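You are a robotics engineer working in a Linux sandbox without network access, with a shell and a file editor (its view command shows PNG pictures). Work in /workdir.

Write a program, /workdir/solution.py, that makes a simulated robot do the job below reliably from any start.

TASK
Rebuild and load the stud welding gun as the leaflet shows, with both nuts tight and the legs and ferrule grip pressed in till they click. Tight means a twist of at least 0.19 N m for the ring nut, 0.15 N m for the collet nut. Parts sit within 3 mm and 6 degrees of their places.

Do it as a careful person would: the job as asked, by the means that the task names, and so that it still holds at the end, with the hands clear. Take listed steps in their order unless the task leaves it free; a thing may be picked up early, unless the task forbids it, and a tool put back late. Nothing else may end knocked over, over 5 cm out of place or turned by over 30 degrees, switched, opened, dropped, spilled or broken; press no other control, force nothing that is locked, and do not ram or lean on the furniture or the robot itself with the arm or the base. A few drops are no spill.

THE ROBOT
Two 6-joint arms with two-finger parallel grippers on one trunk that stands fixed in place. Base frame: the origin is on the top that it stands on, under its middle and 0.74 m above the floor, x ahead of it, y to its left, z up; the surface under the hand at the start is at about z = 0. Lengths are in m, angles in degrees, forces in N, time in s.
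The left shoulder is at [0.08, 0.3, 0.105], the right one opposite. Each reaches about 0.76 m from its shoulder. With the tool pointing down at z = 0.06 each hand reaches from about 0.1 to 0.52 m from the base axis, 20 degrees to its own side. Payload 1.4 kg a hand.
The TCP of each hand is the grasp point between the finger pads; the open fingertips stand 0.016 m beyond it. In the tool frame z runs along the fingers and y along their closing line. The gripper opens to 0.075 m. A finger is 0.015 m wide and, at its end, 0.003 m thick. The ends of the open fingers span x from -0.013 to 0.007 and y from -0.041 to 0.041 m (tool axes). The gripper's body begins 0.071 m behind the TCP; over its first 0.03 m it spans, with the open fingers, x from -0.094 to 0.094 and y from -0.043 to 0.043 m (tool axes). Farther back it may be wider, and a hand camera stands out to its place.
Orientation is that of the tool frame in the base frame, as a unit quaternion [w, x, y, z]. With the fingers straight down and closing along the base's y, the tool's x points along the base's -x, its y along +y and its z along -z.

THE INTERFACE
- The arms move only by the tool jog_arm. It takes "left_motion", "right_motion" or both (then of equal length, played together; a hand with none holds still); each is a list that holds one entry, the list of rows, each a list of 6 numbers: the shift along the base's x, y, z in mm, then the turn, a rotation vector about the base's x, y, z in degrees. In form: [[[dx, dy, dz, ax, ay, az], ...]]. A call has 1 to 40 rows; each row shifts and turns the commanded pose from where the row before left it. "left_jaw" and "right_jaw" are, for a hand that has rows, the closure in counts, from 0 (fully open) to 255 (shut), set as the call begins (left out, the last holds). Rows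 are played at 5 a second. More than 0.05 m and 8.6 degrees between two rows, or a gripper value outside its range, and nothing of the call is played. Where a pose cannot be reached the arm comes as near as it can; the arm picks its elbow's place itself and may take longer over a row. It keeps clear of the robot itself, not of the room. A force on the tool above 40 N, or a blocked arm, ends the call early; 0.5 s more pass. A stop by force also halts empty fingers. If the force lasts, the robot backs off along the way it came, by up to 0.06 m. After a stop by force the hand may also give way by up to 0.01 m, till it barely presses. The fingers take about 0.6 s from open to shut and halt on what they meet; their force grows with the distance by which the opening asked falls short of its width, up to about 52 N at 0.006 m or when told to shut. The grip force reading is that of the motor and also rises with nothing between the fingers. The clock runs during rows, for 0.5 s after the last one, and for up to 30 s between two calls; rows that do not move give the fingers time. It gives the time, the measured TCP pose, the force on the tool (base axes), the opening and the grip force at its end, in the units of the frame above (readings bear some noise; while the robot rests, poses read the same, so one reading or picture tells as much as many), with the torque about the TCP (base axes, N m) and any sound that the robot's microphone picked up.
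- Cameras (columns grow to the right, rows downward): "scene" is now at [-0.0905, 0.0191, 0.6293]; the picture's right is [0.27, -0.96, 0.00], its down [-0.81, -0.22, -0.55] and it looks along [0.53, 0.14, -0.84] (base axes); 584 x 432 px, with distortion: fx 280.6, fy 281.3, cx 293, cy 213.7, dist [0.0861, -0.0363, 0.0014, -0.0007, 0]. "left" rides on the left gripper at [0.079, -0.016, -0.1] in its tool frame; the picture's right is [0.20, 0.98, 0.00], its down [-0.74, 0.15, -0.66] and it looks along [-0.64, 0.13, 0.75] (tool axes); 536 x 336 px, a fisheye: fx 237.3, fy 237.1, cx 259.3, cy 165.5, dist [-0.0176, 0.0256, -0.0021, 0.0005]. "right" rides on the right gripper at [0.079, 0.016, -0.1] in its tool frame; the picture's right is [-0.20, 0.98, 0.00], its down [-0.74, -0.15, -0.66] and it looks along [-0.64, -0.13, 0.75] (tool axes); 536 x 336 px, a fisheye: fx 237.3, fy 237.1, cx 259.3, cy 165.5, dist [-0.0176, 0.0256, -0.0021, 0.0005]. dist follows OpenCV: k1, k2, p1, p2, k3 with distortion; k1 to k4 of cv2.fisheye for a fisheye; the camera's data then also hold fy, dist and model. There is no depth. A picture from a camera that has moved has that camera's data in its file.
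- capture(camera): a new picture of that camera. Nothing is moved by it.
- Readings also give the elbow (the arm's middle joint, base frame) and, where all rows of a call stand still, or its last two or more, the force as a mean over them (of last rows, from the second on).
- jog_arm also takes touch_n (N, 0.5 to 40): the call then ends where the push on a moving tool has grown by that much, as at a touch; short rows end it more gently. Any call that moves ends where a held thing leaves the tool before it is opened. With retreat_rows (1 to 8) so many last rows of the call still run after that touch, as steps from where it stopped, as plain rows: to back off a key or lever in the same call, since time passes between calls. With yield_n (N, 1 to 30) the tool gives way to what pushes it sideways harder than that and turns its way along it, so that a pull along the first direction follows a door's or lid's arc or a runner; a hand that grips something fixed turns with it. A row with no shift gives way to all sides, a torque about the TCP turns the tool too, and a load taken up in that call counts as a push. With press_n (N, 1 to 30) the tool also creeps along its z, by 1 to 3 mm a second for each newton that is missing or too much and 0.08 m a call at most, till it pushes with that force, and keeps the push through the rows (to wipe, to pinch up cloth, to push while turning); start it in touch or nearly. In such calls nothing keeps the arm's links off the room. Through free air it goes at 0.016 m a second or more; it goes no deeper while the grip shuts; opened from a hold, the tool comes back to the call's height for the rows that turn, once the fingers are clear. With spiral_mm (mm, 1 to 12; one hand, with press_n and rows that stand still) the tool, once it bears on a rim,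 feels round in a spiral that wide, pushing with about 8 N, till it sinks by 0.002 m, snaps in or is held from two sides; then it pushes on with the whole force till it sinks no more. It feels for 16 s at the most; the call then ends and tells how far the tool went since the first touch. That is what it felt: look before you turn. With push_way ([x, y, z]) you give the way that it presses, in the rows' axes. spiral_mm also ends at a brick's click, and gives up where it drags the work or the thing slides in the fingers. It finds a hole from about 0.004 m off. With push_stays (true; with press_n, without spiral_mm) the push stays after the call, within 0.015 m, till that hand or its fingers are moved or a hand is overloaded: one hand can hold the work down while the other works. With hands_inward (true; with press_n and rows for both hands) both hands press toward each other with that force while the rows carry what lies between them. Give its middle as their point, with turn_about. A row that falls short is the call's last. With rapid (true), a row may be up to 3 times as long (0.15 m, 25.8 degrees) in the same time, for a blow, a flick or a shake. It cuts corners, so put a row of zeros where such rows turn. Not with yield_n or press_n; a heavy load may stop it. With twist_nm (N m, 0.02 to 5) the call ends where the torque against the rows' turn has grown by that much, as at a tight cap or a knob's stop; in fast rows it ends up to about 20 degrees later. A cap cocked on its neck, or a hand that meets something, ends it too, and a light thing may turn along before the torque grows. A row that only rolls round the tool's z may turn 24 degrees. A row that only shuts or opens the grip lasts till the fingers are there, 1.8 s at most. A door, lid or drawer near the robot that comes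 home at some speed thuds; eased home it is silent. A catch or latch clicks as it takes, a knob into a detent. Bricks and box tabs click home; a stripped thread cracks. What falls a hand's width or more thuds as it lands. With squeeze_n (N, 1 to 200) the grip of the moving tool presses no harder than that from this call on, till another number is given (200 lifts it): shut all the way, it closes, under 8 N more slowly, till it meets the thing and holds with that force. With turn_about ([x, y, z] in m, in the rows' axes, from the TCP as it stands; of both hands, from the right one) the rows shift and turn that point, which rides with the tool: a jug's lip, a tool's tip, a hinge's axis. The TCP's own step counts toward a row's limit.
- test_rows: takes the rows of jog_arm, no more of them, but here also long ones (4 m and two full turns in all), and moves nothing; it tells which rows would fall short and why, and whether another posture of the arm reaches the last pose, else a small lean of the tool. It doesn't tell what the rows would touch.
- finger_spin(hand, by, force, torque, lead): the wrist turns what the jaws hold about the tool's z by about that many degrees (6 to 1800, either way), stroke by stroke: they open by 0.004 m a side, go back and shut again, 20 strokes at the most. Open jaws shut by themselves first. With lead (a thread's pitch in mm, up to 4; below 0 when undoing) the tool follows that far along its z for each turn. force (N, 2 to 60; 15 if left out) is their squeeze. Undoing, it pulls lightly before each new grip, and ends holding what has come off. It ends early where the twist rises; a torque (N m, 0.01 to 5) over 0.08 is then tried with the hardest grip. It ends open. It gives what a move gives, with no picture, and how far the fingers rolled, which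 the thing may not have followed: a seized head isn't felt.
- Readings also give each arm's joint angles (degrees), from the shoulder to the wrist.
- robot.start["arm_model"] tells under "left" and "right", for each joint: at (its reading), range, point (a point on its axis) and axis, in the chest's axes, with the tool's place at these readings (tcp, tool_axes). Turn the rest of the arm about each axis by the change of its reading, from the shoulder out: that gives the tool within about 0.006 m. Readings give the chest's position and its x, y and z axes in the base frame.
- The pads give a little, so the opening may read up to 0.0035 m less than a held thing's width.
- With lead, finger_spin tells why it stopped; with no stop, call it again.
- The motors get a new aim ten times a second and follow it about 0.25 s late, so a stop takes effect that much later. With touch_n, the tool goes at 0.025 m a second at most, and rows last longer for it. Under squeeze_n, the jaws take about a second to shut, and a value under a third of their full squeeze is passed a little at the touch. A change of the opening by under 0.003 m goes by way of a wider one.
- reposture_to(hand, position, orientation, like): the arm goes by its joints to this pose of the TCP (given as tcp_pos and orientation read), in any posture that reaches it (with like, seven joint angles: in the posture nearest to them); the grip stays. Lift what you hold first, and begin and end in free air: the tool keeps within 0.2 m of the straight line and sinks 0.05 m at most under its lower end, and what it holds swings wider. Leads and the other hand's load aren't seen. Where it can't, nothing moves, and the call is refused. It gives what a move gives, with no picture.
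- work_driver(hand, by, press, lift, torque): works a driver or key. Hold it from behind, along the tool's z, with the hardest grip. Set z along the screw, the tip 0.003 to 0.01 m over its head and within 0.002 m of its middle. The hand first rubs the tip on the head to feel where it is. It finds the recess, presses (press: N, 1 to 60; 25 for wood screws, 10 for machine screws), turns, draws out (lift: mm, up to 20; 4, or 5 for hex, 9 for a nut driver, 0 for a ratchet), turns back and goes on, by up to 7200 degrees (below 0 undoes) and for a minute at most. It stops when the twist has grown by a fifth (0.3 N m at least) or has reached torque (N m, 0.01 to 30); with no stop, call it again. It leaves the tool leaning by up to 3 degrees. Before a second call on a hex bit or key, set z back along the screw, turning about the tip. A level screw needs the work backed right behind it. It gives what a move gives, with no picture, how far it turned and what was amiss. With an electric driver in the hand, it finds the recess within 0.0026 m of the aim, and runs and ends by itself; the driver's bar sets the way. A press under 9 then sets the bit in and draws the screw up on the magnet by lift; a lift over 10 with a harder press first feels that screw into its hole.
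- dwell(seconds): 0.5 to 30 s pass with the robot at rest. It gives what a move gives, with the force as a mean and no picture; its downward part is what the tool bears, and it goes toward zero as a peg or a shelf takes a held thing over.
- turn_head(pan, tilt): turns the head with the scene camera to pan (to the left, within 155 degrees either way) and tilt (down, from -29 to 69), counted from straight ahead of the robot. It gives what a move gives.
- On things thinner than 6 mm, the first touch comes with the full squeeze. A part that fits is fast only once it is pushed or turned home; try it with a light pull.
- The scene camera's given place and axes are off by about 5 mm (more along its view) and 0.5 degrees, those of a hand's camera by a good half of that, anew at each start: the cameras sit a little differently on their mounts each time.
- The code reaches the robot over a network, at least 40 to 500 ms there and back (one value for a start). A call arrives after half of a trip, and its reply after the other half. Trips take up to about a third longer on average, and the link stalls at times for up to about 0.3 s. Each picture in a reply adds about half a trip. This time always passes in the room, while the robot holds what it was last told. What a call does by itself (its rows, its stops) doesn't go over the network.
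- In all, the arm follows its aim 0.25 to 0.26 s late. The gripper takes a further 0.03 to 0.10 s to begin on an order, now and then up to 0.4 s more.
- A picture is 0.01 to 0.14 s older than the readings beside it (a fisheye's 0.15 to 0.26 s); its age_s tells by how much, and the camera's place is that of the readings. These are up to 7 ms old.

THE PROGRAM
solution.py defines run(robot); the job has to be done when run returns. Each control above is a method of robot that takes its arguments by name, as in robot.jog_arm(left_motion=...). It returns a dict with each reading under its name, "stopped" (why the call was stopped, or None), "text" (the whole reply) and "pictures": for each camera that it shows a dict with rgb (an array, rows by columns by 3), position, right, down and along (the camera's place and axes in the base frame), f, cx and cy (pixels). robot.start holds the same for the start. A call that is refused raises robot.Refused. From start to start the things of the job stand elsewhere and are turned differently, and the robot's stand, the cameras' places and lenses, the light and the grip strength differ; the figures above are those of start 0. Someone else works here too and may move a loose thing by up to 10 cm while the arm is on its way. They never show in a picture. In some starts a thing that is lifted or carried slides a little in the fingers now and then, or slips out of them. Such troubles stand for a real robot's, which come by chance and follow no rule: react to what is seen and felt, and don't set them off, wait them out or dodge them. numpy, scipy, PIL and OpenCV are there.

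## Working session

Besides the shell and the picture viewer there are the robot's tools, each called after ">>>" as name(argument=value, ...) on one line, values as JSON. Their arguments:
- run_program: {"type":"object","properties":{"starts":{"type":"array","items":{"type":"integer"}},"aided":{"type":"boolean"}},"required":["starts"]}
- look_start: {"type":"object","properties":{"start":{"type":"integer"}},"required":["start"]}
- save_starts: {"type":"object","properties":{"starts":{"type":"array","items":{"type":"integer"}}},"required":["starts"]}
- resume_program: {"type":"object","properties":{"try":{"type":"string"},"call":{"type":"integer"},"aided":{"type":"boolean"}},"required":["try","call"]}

Start 0 reads:
time_s: 0.0
left_tcp_pos: [0.3976, 0.2951, 0.1225]
left_orientation: [-0.006, -0.001, 1.0, -0.004]
left_force: [0.3, -0.2, -0.8]
left_ft_torque: [0.0, -0.01, 0.03]
left_width: 0.0749
left_grip_force: 0.0
left_joint angles: [0.5, 25.4, 0.0, 74.2, 81.2, 89.5, 0.6]
left_elbow: [0.1948, 0.2974, 0.3448]
right_tcp_pos: [0.3971, -0.2955, 0.1261]
right_orientation: [-0.014, 0.002, 1.0, 0.003]
right_force: [0.9, 0.7, 0.3]
right_ft_torque: [-0.01, 0.01, -0.01]
right_width: 0.0751
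right_grip_force: 0.1
right_joint angles: [0.5, 26.2, 0.0, 72.3, 83.1, 89.6, 0.7]
right_elbow: [0.1939, -0.2989, 0.3438]
chest position: [-0.0, 0.0001, 0.105]
chest axes: [[1.0, 0.0, 0.0], [0.0, 1.0, 0.0], [0.0, 0.0, 1.0]]
head pan, tilt: [15.4, 56.9]
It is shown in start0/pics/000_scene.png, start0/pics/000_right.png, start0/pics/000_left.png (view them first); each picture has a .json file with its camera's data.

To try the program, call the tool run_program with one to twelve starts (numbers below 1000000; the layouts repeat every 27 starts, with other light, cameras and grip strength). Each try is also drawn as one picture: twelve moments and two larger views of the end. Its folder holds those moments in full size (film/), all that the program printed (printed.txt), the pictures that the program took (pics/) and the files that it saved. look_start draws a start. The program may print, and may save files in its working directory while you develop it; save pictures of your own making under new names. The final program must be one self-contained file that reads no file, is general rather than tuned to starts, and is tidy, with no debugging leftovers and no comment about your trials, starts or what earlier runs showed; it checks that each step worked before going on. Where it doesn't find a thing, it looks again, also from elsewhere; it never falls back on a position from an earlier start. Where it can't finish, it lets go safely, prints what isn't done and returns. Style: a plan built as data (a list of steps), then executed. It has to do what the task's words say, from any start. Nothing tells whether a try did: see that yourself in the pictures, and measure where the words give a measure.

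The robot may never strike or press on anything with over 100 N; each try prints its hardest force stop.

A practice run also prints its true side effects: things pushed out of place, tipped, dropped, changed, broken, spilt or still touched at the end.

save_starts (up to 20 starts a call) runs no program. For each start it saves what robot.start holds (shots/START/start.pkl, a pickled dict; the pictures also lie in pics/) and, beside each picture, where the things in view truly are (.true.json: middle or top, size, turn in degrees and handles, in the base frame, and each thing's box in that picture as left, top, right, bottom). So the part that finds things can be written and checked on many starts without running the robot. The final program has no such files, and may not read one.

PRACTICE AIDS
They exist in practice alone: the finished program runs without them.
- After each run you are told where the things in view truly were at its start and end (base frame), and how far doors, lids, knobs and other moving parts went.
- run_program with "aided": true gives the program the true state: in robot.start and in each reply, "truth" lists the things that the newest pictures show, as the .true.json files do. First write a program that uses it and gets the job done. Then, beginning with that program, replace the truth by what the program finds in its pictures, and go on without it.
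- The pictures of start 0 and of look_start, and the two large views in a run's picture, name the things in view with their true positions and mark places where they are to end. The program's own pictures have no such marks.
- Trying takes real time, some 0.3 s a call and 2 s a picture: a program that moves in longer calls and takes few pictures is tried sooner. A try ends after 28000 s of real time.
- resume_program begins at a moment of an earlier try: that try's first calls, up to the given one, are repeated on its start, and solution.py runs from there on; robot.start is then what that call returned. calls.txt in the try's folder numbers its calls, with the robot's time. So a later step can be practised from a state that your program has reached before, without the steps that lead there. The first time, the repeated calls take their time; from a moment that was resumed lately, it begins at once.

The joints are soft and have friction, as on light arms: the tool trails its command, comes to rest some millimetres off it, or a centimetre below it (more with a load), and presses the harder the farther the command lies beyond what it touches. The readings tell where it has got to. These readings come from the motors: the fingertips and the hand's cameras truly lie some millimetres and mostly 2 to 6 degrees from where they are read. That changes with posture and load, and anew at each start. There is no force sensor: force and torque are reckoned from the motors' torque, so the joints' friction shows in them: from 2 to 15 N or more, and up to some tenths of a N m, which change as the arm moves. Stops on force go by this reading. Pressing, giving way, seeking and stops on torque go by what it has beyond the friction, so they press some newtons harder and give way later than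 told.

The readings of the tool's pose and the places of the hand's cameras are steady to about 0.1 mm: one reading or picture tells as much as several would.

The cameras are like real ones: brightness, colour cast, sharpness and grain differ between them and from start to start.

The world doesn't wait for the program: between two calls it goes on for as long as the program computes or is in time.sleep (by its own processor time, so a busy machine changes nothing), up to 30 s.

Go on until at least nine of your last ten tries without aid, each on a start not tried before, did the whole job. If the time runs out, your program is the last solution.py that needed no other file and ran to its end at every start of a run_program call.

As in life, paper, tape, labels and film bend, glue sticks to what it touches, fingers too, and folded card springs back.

```bash
cd /workdir; ls -laR . | head -100; cat start0/pics/*.json; nproc; free -g
```

```text
.:
total 16
drwxr-xr-x  4 agent agent 4096 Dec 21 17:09 .
drwxr-xr-x 22 root  root  4096 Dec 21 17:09 ..
drwxr-xr-x  2 agent agent 4096 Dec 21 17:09 pics
drwxr-xr-x  3 agent agent 4096 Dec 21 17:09 start0

./pics:
total 8
drwxr-xr-x 2 agent agent 4096 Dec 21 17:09 .
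drwxr-xr-x 4 agent agent 4096 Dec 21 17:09 ..

./start0:
total 12
drwxr-xr-x 3 agent agent 4096 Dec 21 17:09 .
drwxr-xr-x 4 agent agent 4096 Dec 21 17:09 ..
drwxr-xr-x 2 agent agent 4096 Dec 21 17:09 pics

./start0/pics:
total 856
drwxr-xr-x 2 agent agent   4096 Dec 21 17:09 .
drwxr-xr-x 3 agent agent   4096 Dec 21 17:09 ..
-rw-r--r-- 1 agent agent    275 Jan  1  1970 000_left.json
-rw-r--r-- 1 agent agent 237090 Jan  1  1970 000_left.png
-rw-r--r-- 1 agent agent    276 Jan  1  1970 000_right.json
-rw-r--r-- 1 agent agent 239187 Jan  1  1970 000_right.png
-rw-r--r-- 1 agent agent    277 Jan  1  1970 000_scene.json
-rw-r--r-- 1 agent agent 373053 Jan  1  1970 000_scene.png
{"position": [0.3206, 0.2785, 0.2228], "right": [-0.2062, 0.9785, -0.0064], "down": [0.7467, 0.1616, 0.6453], "along": [0.6324, 0.1283, -0.7639], "f": 237.3, "cx": 259.3, "cy": 165.5, "fy": 237.1, "dist": [-0.0176, 0.0256, -0.0021, 0.0005], "model": "fisheye", "age_s": 0.19}{"position": [0.3212, -0.2788, 0.2288], "right": [0.2055, 0.9787, 0.0018], "down": [0.7557, -0.1598, 0.6351], "along": [0.6219, -0.129, -0.7724], "f": 237.3, "cx": 259.3, "cy": 165.5, "fy": 237.1, "dist": [-0.0176, 0.0256, -0.0021, 0.0005], "model": "fisheye", "age_s": 0.232}{"position": [-0.0905, 0.0191, 0.6293], "right": [0.265, -0.9643, 0.0], "down": [-0.8075, -0.2219, -0.5466], "along": [0.5271, 0.1448, -0.8374], "f": 280.6, "cx": 293.0, "cy": 213.7, "fy": 281.3, "dist": [0.0861, -0.0363, 0.0014, -0.0007, 0], "model": "radial", "age_s": 0.095}2
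               total        used        free      shared  buff/cache   available
Mem:               3           0           3           0           0           3
Swap:              0           0           0
```

View /workdir/start0/pics/000_scene.png

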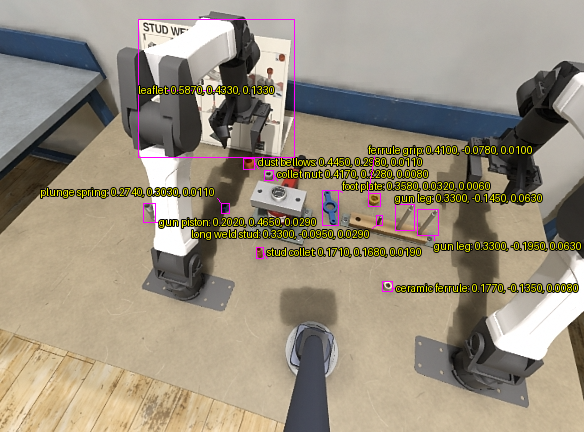

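View /workdir/start0/pics/000_right.png

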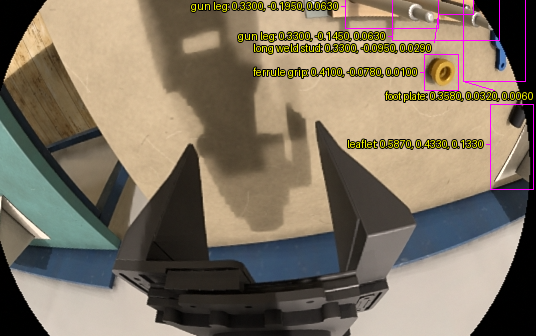

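View /workdir/start0/pics/000_left.png

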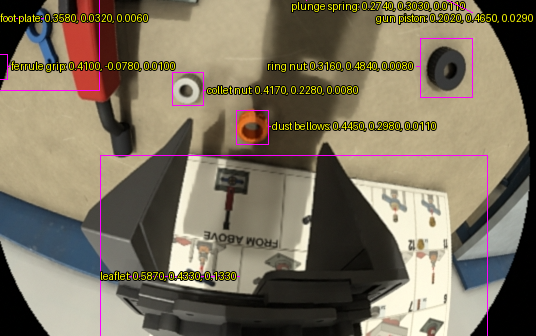

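>>> save_starts(starts=[0,1,2,3,4,5,6,7,8,9,10,11,12,13,14,15,16,17,18,19])

```text
shots/0: start.pkl, pics/000_scene.true.json, pics/000_right.true.json, pics/000_left.true.json
shots/1: start.pkl, pics/000_scene.true.json, pics/000_right.true.json, pics/000_left.true.json
shots/2: start.pkl, pics/000_scene.true.json, pics/000_right.true.json, pics/000_left.true.json
shots/3: start.pkl, pics/000_scene.true.json, pics/000_right.true.json, pics/000_left.true.json
shots/4: start.pkl, pics/000_scene.true.json, pics/000_right.true.json, pics/000_left.true.json
shots/5: start.pkl, pics/000_scene.true.json, pics/000_right.true.json, pics/000_left.true.json
shots/6: start.pkl, pics/000_scene.true.json, pics/000_right.true.json, pics/000_left.true.json
shots/7: start.pkl, pics/000_scene.true.json, pics/000_right.true.json, pics/000_left.true.json
shots/8: start.pkl, pics/000_scene.true.json, pics/000_right.true.json, pics/000_left.true.json
shots/9: start.pkl, pics/000_scene.true.json, pics/000_right.true.json, pics/000_left.true.json
shots/10: start.pkl, pics/000_scene.true.json, pics/000_right.true.json, pics/000_left.true.json
shots/11: start.pkl, pics/000_scene.true.json, pics/000_right.true.json, pics/000_left.true.json
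shots/12: start.pkl, pics/000_scene.true.json, pics/000_right.true.json, pics/000_left.true.json
shots/13: start.pkl, pics/000_scene.true.json, pics/000_right.true.json, pics/000_left.true.json
shots/14: start.pkl, pics/000_scene.true.json, pics/000_right.true.json, pics/000_left.true.json
shots/15: start.pkl, pics/000_scene.true.json, pics/000_right.true.json, pics/000_left.true.json
shots/16: start.pkl, pics/000_scene.true.json, pics/000_right.true.json, pics/000_left.true.json
shots/17: start.pkl, pics/000_scene.true.json, pics/000_right.true.json, pics/000_left.true.json
shots/18: start.pkl, pics/000_scene.true.json, pics/000_right.true.json, pics/000_left.true.json
shots/19: start.pkl, pics/000_scene.true.json, pics/000_right.true.json, pics/000_left.true.json
```

>>> look_start(start=1)

```text
time_s: 0.0
left_tcp_pos: [0.3982, 0.295, 0.1177]
left_orientation: [-0.006, -0.002, 1.0, -0.004]
left_force: [0.2, -1.1, -0.7]
left_ft_torque: [0.01, 0.0, -0.01]
left_width: 0.0748
left_grip_force: 0.1
left_joint angles: [0.5, 25.4, 0.0, 75.2, 80.1, 89.5, 0.7]
left_elbow: [0.1927, 0.2986, 0.3433]
right_tcp_pos: [0.3964, -0.2962, 0.1245]
right_orientation: [-0.011, 0.002, 1.0, 0.002]
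right_force: [-0.1, 0.5, 0.0]
right_ft_torque: [-0.02, 0.0, 0.0]
right_width: 0.0749
right_grip_force: 0.0
right_joint angles: [0.4, 25.6, 0.0, 73.4, 82.2, 89.7, 0.6]
right_elbow: [0.1925, -0.2999, 0.3455]
chest position: [0.0001, 0.0, 0.105]
chest axes: [[1.0, 0.0, 0.0], [0.0, 1.0, 0.0], [0.0, 0.0, 1.0]]
head pan, tilt: [-1.0, 57.2]
pictures: runs/002_start1/pics/000_scene.png, runs/002_start1/pics/000_right.png, runs/002_start1/pics/000_left.png
```

```bash
cd /workdir; ls -R shots/0 runs; cat shots/0/pics/000_scene.true.json; echo; cat shots/0/pics/000_left.true.json; python3 -c "
import pickle,pprint
d=pickle.load(open('shots/0/start.pkl','rb'))
for k,v in d.items():
    if k=='pictures':
        for c,p in v.items(): print(c,{a:(b if a!='rgb' else b.shape) for a,b in p.items()})
    else: print(k,':',v)
"; python3 -V; pip list 2>/dev/null
```

```text
runs:
002_start1

runs/002_start1:
pics

runs/002_start1/pics:
000_left.json
000_left.png
000_right.json
000_right.png
000_scene.json
000_scene.png

shots/0:
pics
start.pkl

shots/0/pics:
000_left.json
000_left.png
000_left.true.json
000_right.json
000_right.png
000_right.true.json
000_scene.json
000_scene.png
000_scene.true.json
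{"time_s": 0.0, "things": [{"name": "plunge spring", "centre": [0.274, 0.303, 0.011], "size": [0.018, 0.018, 0.022], "yaw": -62.0, "tilt": 0, "foot_top_z": [0.0, 0.022], "box": [221, 203, 229, 213]}, {"name": "gun piston", "centre": [0.202, 0.465, 0.029], "size": [0.02, 0.02, 0.058], "yaw": -114.0, "tilt": 0, "foot_top_z": [0.0, 0.058], "box": [143, 203, 155, 222]}, {"name": "dust bellows", "centre": [0.445, 0.298, 0.011], "size": [0.03, 0.029, 0.021], "yaw": -103.0, "tilt": 0, "foot_top_z": [0.0, 0.021], "box": [243, 158, 254, 169]}, {"name": "stud collet", "centre": [0.171, 0.168, 0.019], "size": [0.012, 0.012, 0.038], "yaw": 14.0, "tilt": 0, "foot_top_z": [0.0, 0.038], "box": [256, 247, 263, 258]}, {"name": "long weld stud", "centre": [0.33, -0.095, 0.029], "size": [0.008, 0.008, 0.05], "yaw": -90.0, "tilt": 0, "foot_top_z": [0.004, 0.055], "box": [376, 215, 382, 225]}, {"name": "foot plate", "centre": [0.358, 0.032, 0.006], "size": [0.11, 0.04, 0.011], "yaw": 22.0, "tilt": 0, "foot_top_z": [0.0, 0.011], "box": [322, 190, 338, 225]}, {"name": "ceramic ferrule", "centre": [0.177, -0.135, 0.008], "size": [0.017, 0.016, 0.016], "yaw": -148.0, "tilt": 0, "foot_top_z": [0.0, 0.016], "box": [382, 281, 392, 291]}, {"name": "ring nut", "centre": [0.316, 0.484, 0.008], "size": [0.048, 0.048, 0.016], "yaw": -40.0, "tilt": 0, "foot_top_z": [0.0, 0.016]}, {"name": "collet nut", "centre": [0.417, 0.228, 0.008], "size": [0.027, 0.026, 0.016], "yaw": -96.0, "tilt": 0, "foot_top_z": [0.0, 0.016], "box": [264, 170, 273, 180]}, {"name": "gun leg", "centre": [0.33, -0.145, 0.063], "size": [0.01, 0.01, 0.118], "yaw": -90.0, "tilt": 0, "foot_top_z": [0.004, 0.122], "box": [395, 204, 414, 230]}, {"name": "gun leg", "centre": [0.33, -0.195, 0.063], "size": [0.01, 0.01, 0.118], "yaw": -90.0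, "tilt": 0, "foot_top_z": [0.004, 0.122], "box": [417, 209, 438, 235]}, {"name": "ferrule grip", "centre": [0.41, -0.078, 0.01], "size": [0.031, 0.029, 0.02], "yaw": -79.0, "tilt": 0, "foot_top_z": [0.0, 0.02], "box": [368, 193, 380, 206]}, {"name": "leaflet", "centre": [0.587, 0.433, 0.133], "size": [0.42, 0.193, 0.265], "yaw": -87.0, "tilt": 0, "foot_top_z": [0.0, 0.265], "box": [138, 19, 294, 157]}]}
{"time_s": 0.0, "things": [{"name": "plunge spring", "centre": [0.274, 0.303, 0.011], "size": [0.018, 0.018, 0.022], "yaw": -62.0, "tilt": 0, "foot_top_z": [0.0, 0.022], "box": [291, -60, 322, -32]}, {"name": "gun piston", "centre": [0.202, 0.465, 0.029], "size": [0.02, 0.02, 0.058], "yaw": -114.0, "tilt": 0, "foot_top_z": [0.0, 0.058], "box": [445, -59, 500, -1]}, {"name": "dust bellows", "centre": [0.445, 0.298, 0.011], "size": [0.03, 0.029, 0.021], "yaw": -103.0, "tilt": 0, "foot_top_z": [0.0, 0.021], "box": [236, 110, 268, 144]}, {"name": "stud collet", "centre": [0.171, 0.168, 0.019], "size": [0.012, 0.012, 0.038], "yaw": 14.0, "tilt": 0, "foot_top_z": [0.0, 0.038]}, {"name": "long weld stud", "centre": [0.33, -0.095, 0.029], "size": [0.008, 0.008, 0.05], "yaw": -90.0, "tilt": 0, "foot_top_z": [0.004, 0.055]}, {"name": "foot plate", "centre": [0.358, 0.032, 0.006], "size": [0.11, 0.04, 0.011], "yaw": 22.0, "tilt": 0, "foot_top_z": [0.0, 0.011], "box": [-8, -53, 99, 90]}, {"name": "ceramic ferrule", "centre": [0.177, -0.135, 0.008], "size": [0.017, 0.016, 0.016], "yaw": -148.0, "tilt": 0, "foot_top_z": [0.0, 0.016]}, {"name": "ring nut", "centre": [0.316, 0.484, 0.008], "size": [0.048, 0.048, 0.016], "yaw": -40.0, "tilt": 0, "foot_top_z": [0.0, 0.016], "box": [420, 38, 472, 97]}, {"name": "collet nut", "centre": [0.417, 0.228, 0.008], "size": [0.027, 0.026, 0.016], "yaw":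 -96.0, "tilt": 0, "foot_top_z": [0.0, 0.016], "box": [172, 72, 203, 105]}, {"name": "gun leg", "centre": [0.33, -0.145, 0.063], "size": [0.01, 0.01, 0.118], "yaw": -90.0, "tilt": 0, "foot_top_z": [0.004, 0.122]}, {"name": "gun leg", "centre": [0.33, -0.195, 0.063], "size": [0.01, 0.01, 0.118], "yaw": -90.0, "tilt": 0, "foot_top_z": [0.004, 0.122]}, {"name": "ferrule grip", "centre": [0.41, -0.078, 0.01], "size": [0.031, 0.029, 0.02], "yaw": -79.0, "tilt": 0, "foot_top_z": [0.0, 0.02], "box": [-6, 54, 7, 79]}, {"name": "leaflet", "centre": [0.587, 0.433, 0.133], "size": [0.42, 0.193, 0.265], "yaw": -87.0, "tilt": 0, "foot_top_z": [0.0, 0.265], "box": [100, 155, 487, 399]}]}stopped : None
text : time_s: 0.0
left_tcp_pos: [0.3976, 0.2951, 0.1225]
left_orientation: [-0.006, -0.001, 1.0, -0.004]
left_force: [0.3, -0.2, -0.8]
left_ft_torque: [0.0, -0.01, 0.03]
left_width: 0.0749
left_grip_force: 0.0
left_joint angles: [0.5, 25.4, 0.0, 74.2, 81.2, 89.5, 0.6]
left_elbow: [0.1948, 0.2974, 0.3448]
right_tcp_pos: [0.3971, -0.2955, 0.1261]
right_orientation: [-0.014, 0.002, 1.0, 0.003]
right_force: [0.9, 0.7, 0.3]
right_ft_torque: [-0.01, 0.01, -0.01]
right_width: 0.0751
right_grip_force: 0.1
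right_joint angles: [0.5, 26.2, 0.0, 72.3, 83.1, 89.6, 0.7]
right_elbow: [0.1939, -0.2989, 0.3438]
chest position: [-0.0, 0.0001, 0.105]
chest axes: [[1.0, 0.0, 0.0], [0.0, 1.0, 0.0], [0.0, 0.0, 1.0]]
head pan, tilt: [15.4, 56.9]
time_s : 0.0
left_tcp_pos : [0.3976, 0.2951, 0.1225]
left_orientation : [-0.006, -0.001, 1.0, -0.004]
left_force : [0.3, -0.2, -0.8]
left_ft_torque : [0.0, -0.01, 0.03]
left_width : 0.0749
left_grip_force : 0.0
left_joint angles : [0.5, 25.4, 0.0, 74.2, 81.2, 89.5, 0.6]
left_elbow : [0.1948, 0.2974, 0.3448]
right_tcp_pos : [0.3971, -0.2955, 0.1261]
right_orientation : [-0.014, 0.002, 1.0, 0.003]
right_force : [0.9, 0.7, 0.3]
right_ft_torque : [-0.01, 0.01, -0.01]
right_width : 0.0751
right_grip_force : 0.1
right_joint angles : [0.5, 26.2, 0.0, 72.3, 83.1, 89.6, 0.7]
right_elbow : [0.1939, -0.2989, 0.3438]
chest position : [-0.0, 0.0001, 0.105]
chest axes : [[1.0, 0.0, 0.0], [0.0, 1.0, 0.0], [0.0, 0.0, 1.0]]
head pan, tilt : [15.4, 56.9]
scene {'position': array([-0.0905,  0.0191,  0.6293]), 'right': array([ 0.265 , -0.9643,  0.    ]), 'down': array([-0.8075, -0.2219, -0.5466]), 'along': array([ 0.5271,  0.1448, -0.8374]), 'f': 280.6, 'cx': 293.0, 'cy': 213.7, 'fy': 281.3, 'dist': array([ 0.0861, -0.0363,  0.0014, -0.0007,  0.    ]), 'model': 'radial', 'age_s': 0.095, 'rgb': (432, 584, 3)}
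right {'position': array([ 0.3212, -0.2788,  0.2288]), 'right': array([0.2055, 0.9787, 0.0018]), 'down': array([ 0.7557, -0.1598,  0.6351]), 'along': array([ 0.6219, -0.129 , -0.7724]), 'f': 237.3, 'cx': 259.3, 'cy': 165.5, 'fy': 237.1, 'dist': array([-0.0176,  0.0256, -0.0021,  0.0005]), 'model': 'fisheye', 'age_s': 0.232, 'rgb': (336, 536, 3)}
left {'position': array([0.3206, 0.2785, 0.2228]), 'right': array([-0.2062,  0.9785, -0.0064]), 'down': array([0.7467, 0.1616, 0.6453]), 'along': array([ 0.6324,  0.1283, -0.7639]), 'f': 237.3, 'cx': 259.3, 'cy': 165.5, 'fy': 237.1, 'dist': array([-0.0176,  0.0256, -0.0021,  0.0005]), 'model': 'fisheye', 'age_s': 0.19, 'rgb': (336, 536, 3)}
arm_model : {'left': {'at': [0.51, 25.35, 0.0, 74.19, 81.2, 89.45, 0.61], 'range': [[-148.0, 173.0], [-88.0, 118.0], [0.0, 0.0], [2.0, 175.0], [-88.0, 88.0], [2.0, 178.0], [-118.0, 118.0]], 'point': [[0.06, 0.3, -0.0409], [0.08, 0.2998, 0.0], [0.08, 0.2998, 0.0], [0.193, 0.2988, 0.2386], [0.4446, 0.2966, 0.2572], [0.4831, 0.2963, 0.1826], [0.4432, 0.2963, 0.1479]], 'axis': [[0.0, 0.0, -1.0], [0.0088, 1.0, 0.0], [0.0, 0.0, 0.0], [0.0088, 1.0, 0.0], [0.0088, 1.0, 0.0], [0.9999, -0.0088, -0.0129], [0.013, 0.0095, 0.9999]], 'slides': [False, False, False, False, False, False, False], 'tcp': [0.3975, 0.295, 0.0175], 'tool_axes': [[-0.9999, -0.0017, 0.013], [-0.0019, 1.0, -0.0094], [-0.013, -0.0095, -0.9999]]}, 'right': {'at': [0.47, 26.16, 0.0, 72.33, 83.06, 89.56, 0.67], 'range': [[-148.0, 173.0], [-88.0, 118.0], [0.0, 0.0], [2.0, 175.0], [-88.0, 88.0], [2.0, 178.0], [-118.0, 118.0]], 'point': [[0.06, -0.3, -0.0409], [0.08, -0.2998, 0.0], [0.08, -0.2998, 0.0], [0.1964, -0.2989, 0.237], [0.4475, -0.2968, 0.2602], [0.485, -0.2965, 0.1851], [0.4446, -0.2966, 0.1509]], 'axis': [[0.0, 0.0, 1.0], [-0.0082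, 1.0, 0.0], [0.0, 0.0, 0.0], [-0.0082, 1.0, 0.0], [-0.0082, 1.0, 0.0], [-0.9996, -0.0082, 0.027], [-0.0271, 0.0075, -0.9996]], 'slides': [False, False, False, False, False, False, False], 'tcp': [0.397, -0.2954, 0.0212], 'tool_axes': [[-0.9996, 0.0035, 0.0271], [0.0037, 1.0, 0.0074], [-0.0271, 0.0075, -0.9996]]}}
Python 3.13.15
```

View /workdir/runs/002_start1/pics/000_scene.png

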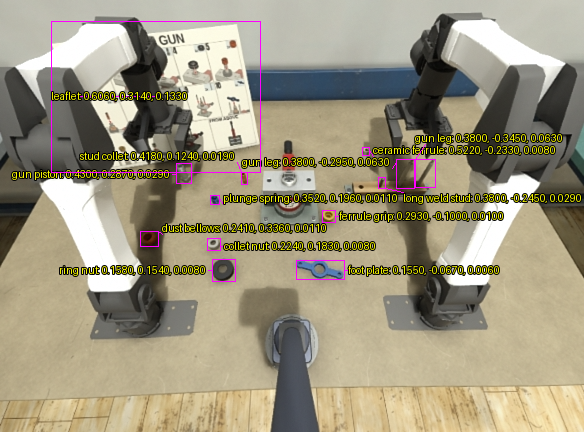

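```bash
cd /workdir; mkdir -p tmp; python3 -c "
import json,glob,cv2,numpy as np,pickle
ims=[]
for s in range(20):
    d=pickle.load(open(f'shots/{s}/start.pkl','rb'))
    ims.append(d['pictures']['scene']['rgb'][:,:,::-1])
    print(s,d['head pan, tilt'],d['pictures']['scene']['position'],d['pictures']['scene']['rgb'].shape,d['pictures']['left']['rgb'].shape, d['pictures']['left']['f'], d['left_tcp_pos'])
    for t in json.load(open(f'shots/{s}/pics/000_scene.true.json'))['things']:
        print('    ',t['name'],t['centre'],t['size'],t['yaw'],t['tilt']) if s<6 else None
ims=[cv2.resize(i,(584,432)) for i in ims]
cv2.imwrite('tmp/m0.png',np.vstack([np.hstack(ims[r*3:r*3+3]) for r in range(3)]))
cv2.imwrite('tmp/m1.png',np.vstack([np.hstack(ims[9+r*3:9+r*3+3]) for r in range(3)]))
"; python3 -c "
import scipy,cv2,numpy,PIL;print(scipy.__version__,cv2.__version__,numpy.__version__,PIL.__version__)
import pkgutil
print([m.name for m in pkgutil.iter_modules() if 'site-packages' in str(m.module_finder)])"; which gcc g++ cc
```

```text
0 [15.4, 56.9] [-0.0905  0.0191  0.6293] (432, 584, 3) (336, 536, 3) 237.3 [0.3976, 0.2951, 0.1225]
     plunge spring [0.274, 0.303, 0.011] [0.018, 0.018, 0.022] -62.0 0
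     gun piston [0.202, 0.465, 0.029] [0.02, 0.02, 0.058] -114.0 0
     dust bellows [0.445, 0.298, 0.011] [0.03, 0.029, 0.021] -103.0 0
     stud collet [0.171, 0.168, 0.019] [0.012, 0.012, 0.038] 14.0 0
     long weld stud [0.33, -0.095, 0.029] [0.008, 0.008, 0.05] -90.0 0
     foot plate [0.358, 0.032, 0.006] [0.11, 0.04, 0.011] 22.0 0
     ceramic ferrule [0.177, -0.135, 0.008] [0.017, 0.016, 0.016] -148.0 0
     ring nut [0.316, 0.484, 0.008] [0.048, 0.048, 0.016] -40.0 0
     collet nut [0.417, 0.228, 0.008] [0.027, 0.026, 0.016] -96.0 0
     gun leg [0.33, -0.145, 0.063] [0.01, 0.01, 0.118] -90.0 0
     gun leg [0.33, -0.195, 0.063] [0.01, 0.01, 0.118] -90.0 0
     ferrule grip [0.41, -0.078, 0.01] [0.031, 0.029, 0.02] -79.0 0
     leaflet [0.587, 0.433, 0.133] [0.42, 0.193, 0.265] -87.0 0
1 [-1.0, 57.2] [-0.0884 -0.0013  0.6289] (432, 584, 3) (336, 536, 3) 237.3 [0.3982, 0.295, 0.1177]
     plunge spring [0.352, 0.196, 0.011] [0.018, 0.018, 0.022] -159.0 0
     gun piston [0.43, 0.287, 0.029] [0.02, 0.02, 0.058] -28.0 0
     dust bellows [0.241, 0.336, 0.011] [0.03, 0.029, 0.021] 68.0 0
     stud collet [0.418, 0.124, 0.019] [0.012, 0.012, 0.038] 62.0 0
     long weld stud [0.38, -0.245, 0.029] [0.008, 0.008, 0.05] -90.0 0
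     foot plate [0.155, -0.067, 0.006] [0.11, 0.04, 0.011] -107.0 0
     ceramic ferrule [0.522, -0.233, 0.008] [0.017, 0.016, 0.016] 116.0 0
     ring nut [0.158, 0.154, 0.008] [0.048, 0.048, 0.016] 108.0 0
     collet nut [0.224, 0.183, 0.008] [0.027, 0.026, 0.016] -36.0 0
     gun leg [0.38, -0.295, 0.063] [0.01, 0.01, 0.118] -90.0 0
     gun leg [0.38, -0.345, 0.063] [0.01, 0.01, 0.118] -90.0 0
     ferrule grip [0.293, -0.1, 0.01] [0.031, 0.029, 0.02] -161.0 0
     leaflet [0.606, 0.314, 0.133] [0.42, 0.193, 0.265] -76.0 0
2 [-7.0, 54.9] [-0.0863 -0.009   0.6319] (432, 584, 3) (336, 536, 3) 237.3 [0.3058, 0.2961, 0.12]
     plunge spring [0.215, 0.133, 0.011] [0.018, 0.018, 0.022] 40.0 0
     gun piston [0.524, 0.086, 0.029] [0.02, 0.02, 0.058] -78.0 0
     dust bellows [0.237, -0.08, 0.011] [0.03, 0.029, 0.021] 41.0 0
     stud collet [0.336, 0.087, 0.019] [0.012, 0.012, 0.038] 54.0 0
     long weld stud [0.38, -0.245, 0.029] [0.008, 0.008, 0.05] -90.0 0
     foot plate [0.286, -0.2, 0.006] [0.11, 0.04, 0.011] 107.0 0
     ceramic ferrule [0.424, -0.169, 0.008] [0.017, 0.016, 0.016] 51.0 0
     ring nut [0.249, 0.261, 0.008] [0.048, 0.048, 0.016] -166.0 0
     collet nut [0.148, 0.232, 0.008] [0.027, 0.026, 0.016] 2.0 0
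     gun leg [0.38, -0.295, 0.063] [0.01, 0.01, 0.118] -90.0 0
     gun leg [0.38, -0.345, 0.063] [0.01, 0.01, 0.118] -90.0 0
     ferrule grip [0.357, -0.455, 0.01] [0.031, 0.029, 0.02] 87.0 0
     leaflet [0.478, 0.379, 0.133] [0.42, 0.193, 0.265] -102.0 0
3 [15.8, 58.2] [-0.0911  0.0195  0.6259] (432, 584, 3) (336, 536, 3) 237.3 [0.3933, 0.2932, 0.1302]
     plunge spring [0.463, 0.045, 0.011] [0.018, 0.018, 0.022] 107.0 0
     gun piston [0.593, 0.364, 0.029] [0.02, 0.02, 0.058] -173.0 0
     dust bellows [0.549, 0.317, 0.011] [0.03, 0.029, 0.021] -129.0 0
     stud collet [0.279, -0.129, 0.019] [0.012, 0.012, 0.038] 175.0 0
     long weld stud [0.237, -0.018, 0.029] [0.008, 0.008, 0.05] -135.0 0
     foot plate [0.209, 0.312, 0.006] [0.11, 0.04, 0.011] -114.0 0
     ceramic ferrule [0.27, -0.087, 0.008] [0.017, 0.016, 0.016] 47.0 0
     ring nut [0.361, 0.447, 0.008] [0.048, 0.048, 0.016] -47.0 0
     collet nut [0.513, 0.375, 0.008] [0.027, 0.026, 0.016] 142.0 0
     gun leg [0.202, -0.053, 0.063] [0.01, 0.01, 0.118] -135.0 0
     gun leg [0.166, -0.088, 0.063] [0.01, 0.01, 0.118] -135.0 0
     ferrule grip [0.37, 0.291, 0.01] [0.031, 0.029, 0.02] -117.0 0
     leaflet [0.766, 0.198, 0.133] [0.42, 0.193, 0.265] -154.0 0
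4 [11.8, 60.6] [-0.0937  0.0139  0.6248] (432, 584, 3) (336, 536, 3) 237.3 [0.3987, 0.2917, 0.1295]
     plunge spring [0.289, 0.103, 0.011] [0.018, 0.018, 0.022] 148.0 0
     gun piston [0.548, 0.463, 0.029] [0.02, 0.02, 0.058] 81.0 0
     dust bellows [0.503, 0.338, 0.011] [0.03, 0.029, 0.021] 164.0 0
     stud collet [0.147, 0.043, 0.019] [0.012, 0.012, 0.038] -47.0 0
     long weld stud [0.237, -0.018, 0.029] [0.008, 0.008, 0.05] -135.0 0
     foot plate [0.214, 0.214, 0.006] [0.11, 0.04, 0.011] 142.0 0
     ceramic ferrule [0.375, -0.115, 0.008] [0.017, 0.016, 0.016] 102.0 0
     ring nut [0.285, 0.404, 0.008] [0.048, 0.048, 0.016] 18.0 0
     collet nut [0.292, 0.302, 0.008] [0.027, 0.026, 0.016] 13.0 0
     gun leg [0.202, -0.053, 0.063] [0.01, 0.01, 0.118] -135.0 0
     gun leg [0.166, -0.088, 0.063] [0.01, 0.01, 0.118] -135.0 0
     ferrule grip [0.373, 0.039, 0.01] [0.031, 0.029, 0.02] -177.0 0
     leaflet [0.778, 0.255, 0.133] [0.42, 0.193, 0.265] -134.0 0
5 [4.9, 53.4] [-0.0845  0.0064  0.6338] (432, 584, 3) (336, 536, 3) 237.3 [0.3981, 0.2921, 0.1322]
     plunge spring [0.505, 0.181, 0.011] [0.018, 0.018, 0.022] -77.0 0
     gun piston [0.564, 0.284, 0.029] [0.02, 0.02, 0.058] -51.0 0
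     dust bellows [0.497, 0.269, 0.011] [0.03, 0.029, 0.021] 79.0 0
     stud collet [0.114, 0.137, 0.019] [0.012, 0.012, 0.038] 175.0 0
     long weld stud [0.237, -0.018, 0.029] [0.008, 0.008, 0.05] -135.0 0
     foot plate [0.38, -0.145, 0.006] [0.11, 0.04, 0.011] 88.0 0
     ceramic ferrule [0.217, 0.091, 0.008] [0.017, 0.016, 0.016] -1.0 0
     ring nut [0.19, 0.3, 0.008] [0.048, 0.048, 0.016] -103.0 0
     collet nut [0.363, 0.497, 0.008] [0.027, 0.026, 0.016] -59.0 0
     gun leg [0.202, -0.053, 0.063] [0.01, 0.01, 0.118] -135.0 0
     gun leg [0.166, -0.088, 0.063] [0.01, 0.01, 0.118] -135.0 0
     ferrule grip [0.384, 0.041, 0.01] [0.031, 0.029, 0.02] -42.0 0
     leaflet [0.729, 0.185, 0.133] [0.42, 0.193, 0.265] -132.0 0
6 [3.0, 56.4] [-0.0875  0.0038  0.6299] (432, 584, 3) (336, 536, 3) 237.3 [0.3924, 0.2955, 0.1183]
7 [16.2, 53.6] [-0.0874  0.0211  0.6334] (432, 584, 3) (336, 536, 3) 237.3 [0.3976, 0.2955, 0.117]
8 [4.4, 60.9] [-0.0928  0.0051  0.6244] (432, 584, 3) (336, 536, 3) 237.3 [0.3983, 0.2946, 0.1166]
9 [12.9, 61.6] [-0.0952  0.0148  0.6236] (432, 584, 3) (336, 536, 3) 237.3 [0.3052, 0.2962, 0.1254]
10 [-6.2, 56.7] [-0.0881 -0.0078  0.6296] (432, 584, 3) (336, 536, 3) 237.3 [0.3974, 0.2952, 0.1088]
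11 [-2.5, 61.1] [-0.0929 -0.0029  0.6242] (432, 584, 3) (336, 536, 3) 237.3 [0.3968, 0.2952, 0.1065]
12 [18.7, 60.6] [-0.0958  0.0217  0.6249] (432, 584, 3) (336, 536, 3) 237.3 [0.3964, 0.2953, 0.1131]
13 [4.4, 46.6] [-0.0778  0.0064  0.6432] (432, 584, 3) (336, 536, 3) 237.3 [0.397, 0.2952, 0.1123]
14 [0.9, 51.8] [-0.0825  0.0012  0.636 ] (432, 584, 3) (336, 536, 3) 237.3 [0.3972, 0.2947, 0.1164]
15 [13.3, 54.5] [-0.0874  0.0171  0.6323] (432, 584, 3) (336, 536, 3) 237.3 [0.3968, 0.2952, 0.1134]
16 [-23.8, 52.7] [-0.09   -0.0308  0.6347] (432, 584, 3) (336, 536, 3) 237.3 [0.3972, 0.2948, 0.113]
17 [-4.3, 55.1] [-0.0862 -0.0055  0.6316] (432, 584, 3) (336, 536, 3) 237.3 [0.3984, 0.2955, 0.1178]
18 [8.6, 48.1] [-0.0798  0.0122  0.6411] (432, 584, 3) (336, 536, 3) 237.3 [0.3965, 0.2955, 0.1168]
19 [2.8, 56.4] [-0.0875  0.0036  0.6298] (432, 584, 3) (336, 536, 3) 237.3 [0.3967, 0.2952, 0.1179]
1.16.1 4.12.0 2.3.5 12.3.0
['OpenGL', 'PIL', 'absl', 'etils', 'fsspec', 'glfw', 'importlib_resources', 'mujoco', 'numpy', 'scipy', 'typing_extensions', 'zipp']which: no gcc in (/usr/local/sbin:/usr/local/bin:/usr/sbin:/usr/bin:/sbin:/bin)
which: no g++ in (/usr/local/sbin:/usr/local/bin:/usr/sbin:/usr/bin:/sbin:/bin)
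which: no cc in (/usr/local/sbin:/usr/local/bin:/usr/sbin:/usr/bin:/sbin:/bin)
```

View /workdir/tmp/m0.png

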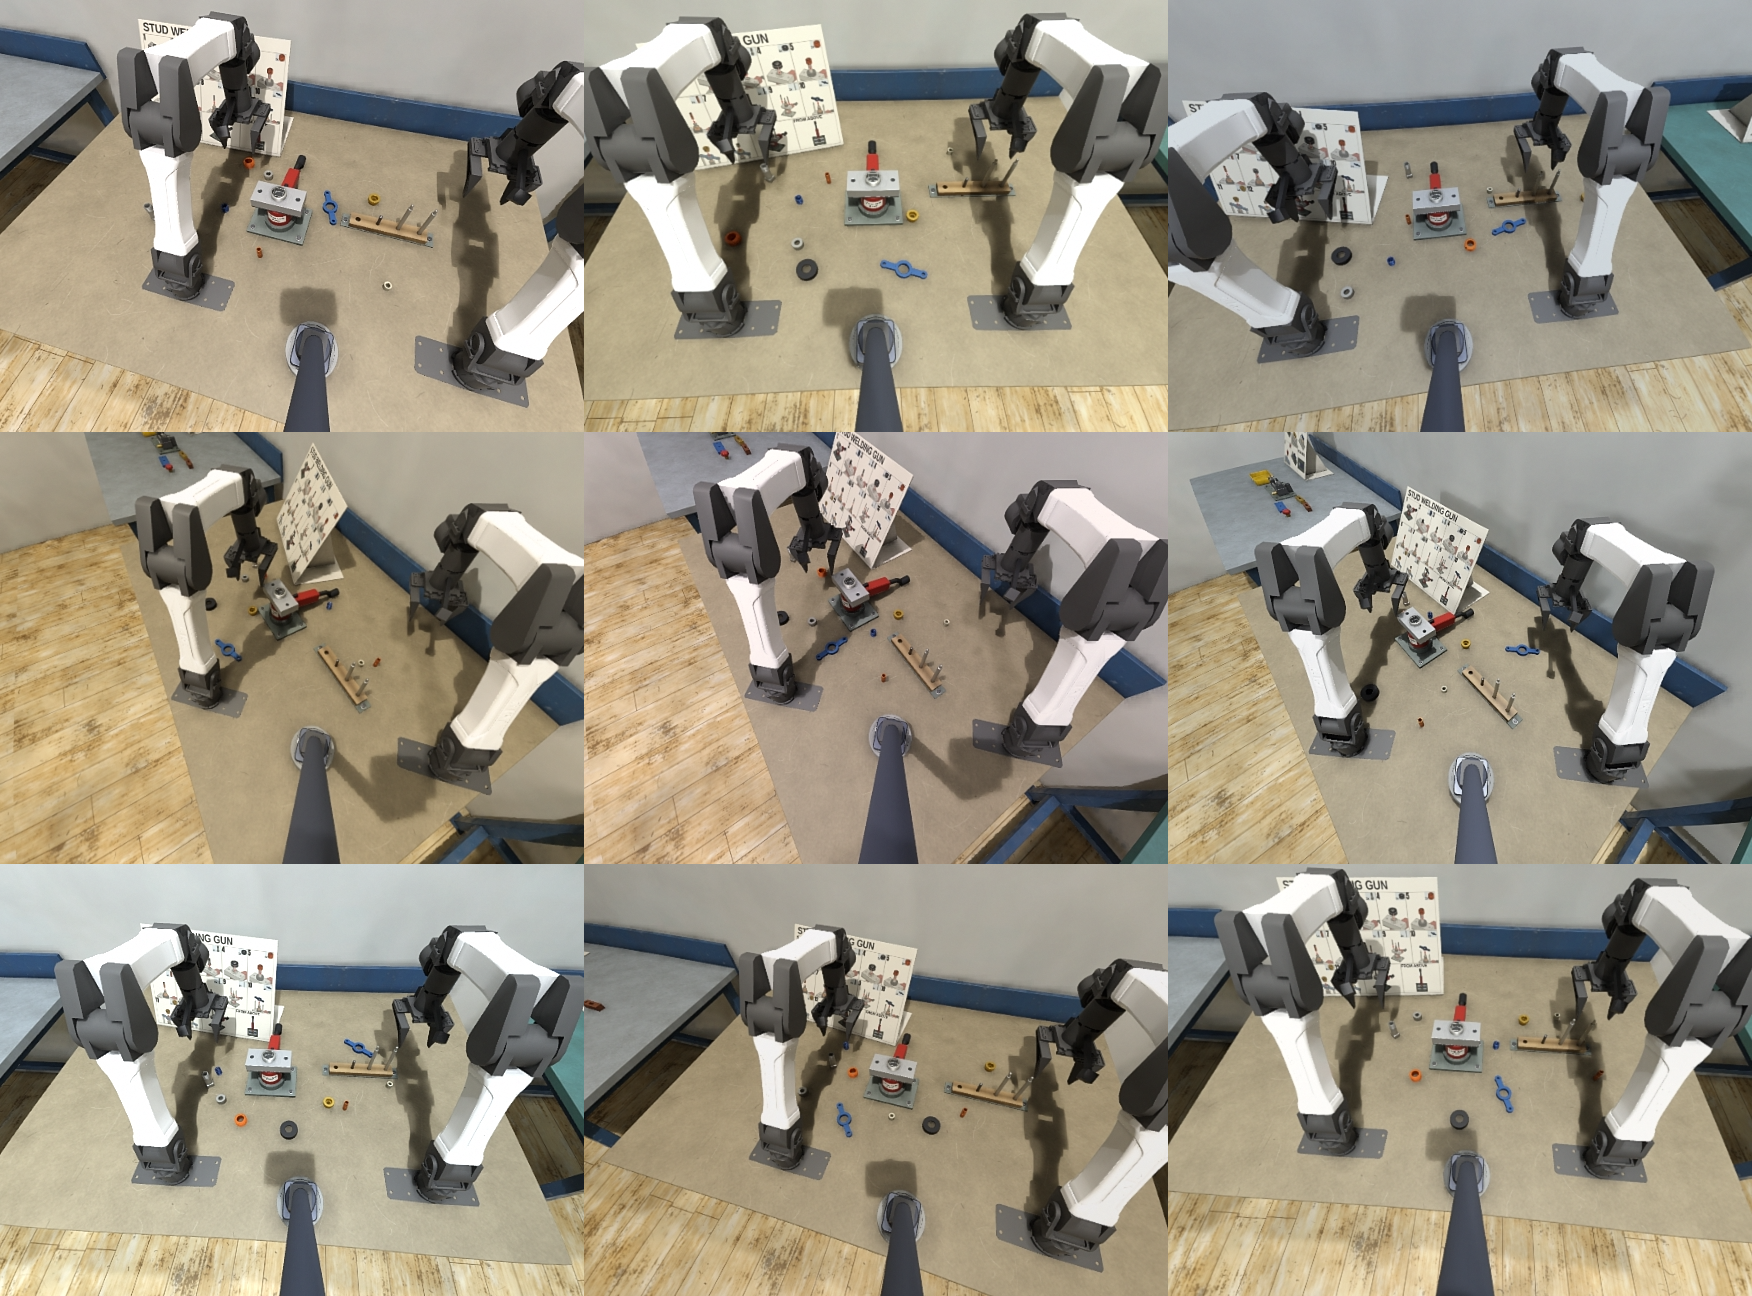

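>>> save_starts(starts=[20,21,22,23,24,25,26,27,28,29,30,31,32,33,34,35,36,37,38,39])

```text
shots/20: start.pkl, pics/000_scene.true.json, pics/000_right.true.json, pics/000_left.true.json
shots/21: start.pkl, pics/000_scene.true.json, pics/000_right.true.json, pics/000_left.true.json
shots/22: start.pkl, pics/000_scene.true.json, pics/000_right.true.json, pics/000_left.true.json
shots/23: start.pkl, pics/000_scene.true.json, pics/000_right.true.json, pics/000_left.true.json
shots/24: start.pkl, pics/000_scene.true.json, pics/000_right.true.json, pics/000_left.true.json
shots/25: start.pkl, pics/000_scene.true.json, pics/000_right.true.json, pics/000_left.true.json
shots/26: start.pkl, pics/000_scene.true.json, pics/000_right.true.json, pics/000_left.true.json
shots/27: start.pkl, pics/000_scene.true.json, pics/000_right.true.json, pics/000_left.true.json
shots/28: start.pkl, pics/000_scene.true.json, pics/000_right.true.json, pics/000_left.true.json
shots/29: start.pkl, pics/000_scene.true.json, pics/000_right.true.json, pics/000_left.true.json
shots/30: start.pkl, pics/000_scene.true.json, pics/000_right.true.json, pics/000_left.true.json
shots/31: start.pkl, pics/000_scene.true.json, pics/000_right.true.json, pics/000_left.true.json
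shots/32: start.pkl, pics/000_scene.true.json, pics/000_right.true.json, pics/000_left.true.json
shots/33: start.pkl, pics/000_scene.true.json, pics/000_right.true.json, pics/000_left.true.json
shots/34: start.pkl, pics/000_scene.true.json, pics/000_right.true.json, pics/000_left.true.json
shots/35: start.pkl, pics/000_scene.true.json, pics/000_right.true.json, pics/000_left.true.json
shots/36: start.pkl, pics/000_scene.true.json, pics/000_right.true.json, pics/000_left.true.json
shots/37: start.pkl, pics/000_scene.true.json, pics/000_right.true.json, pics/000_left.true.json
shots/38: start.pkl, pics/000_scene.true.json, pics/000_right.true.json, pics/000_left.true.json
shots/39: start.pkl, pics/000_scene.true.json, pics/000_right.true.json, pics/000_left.true.json
```

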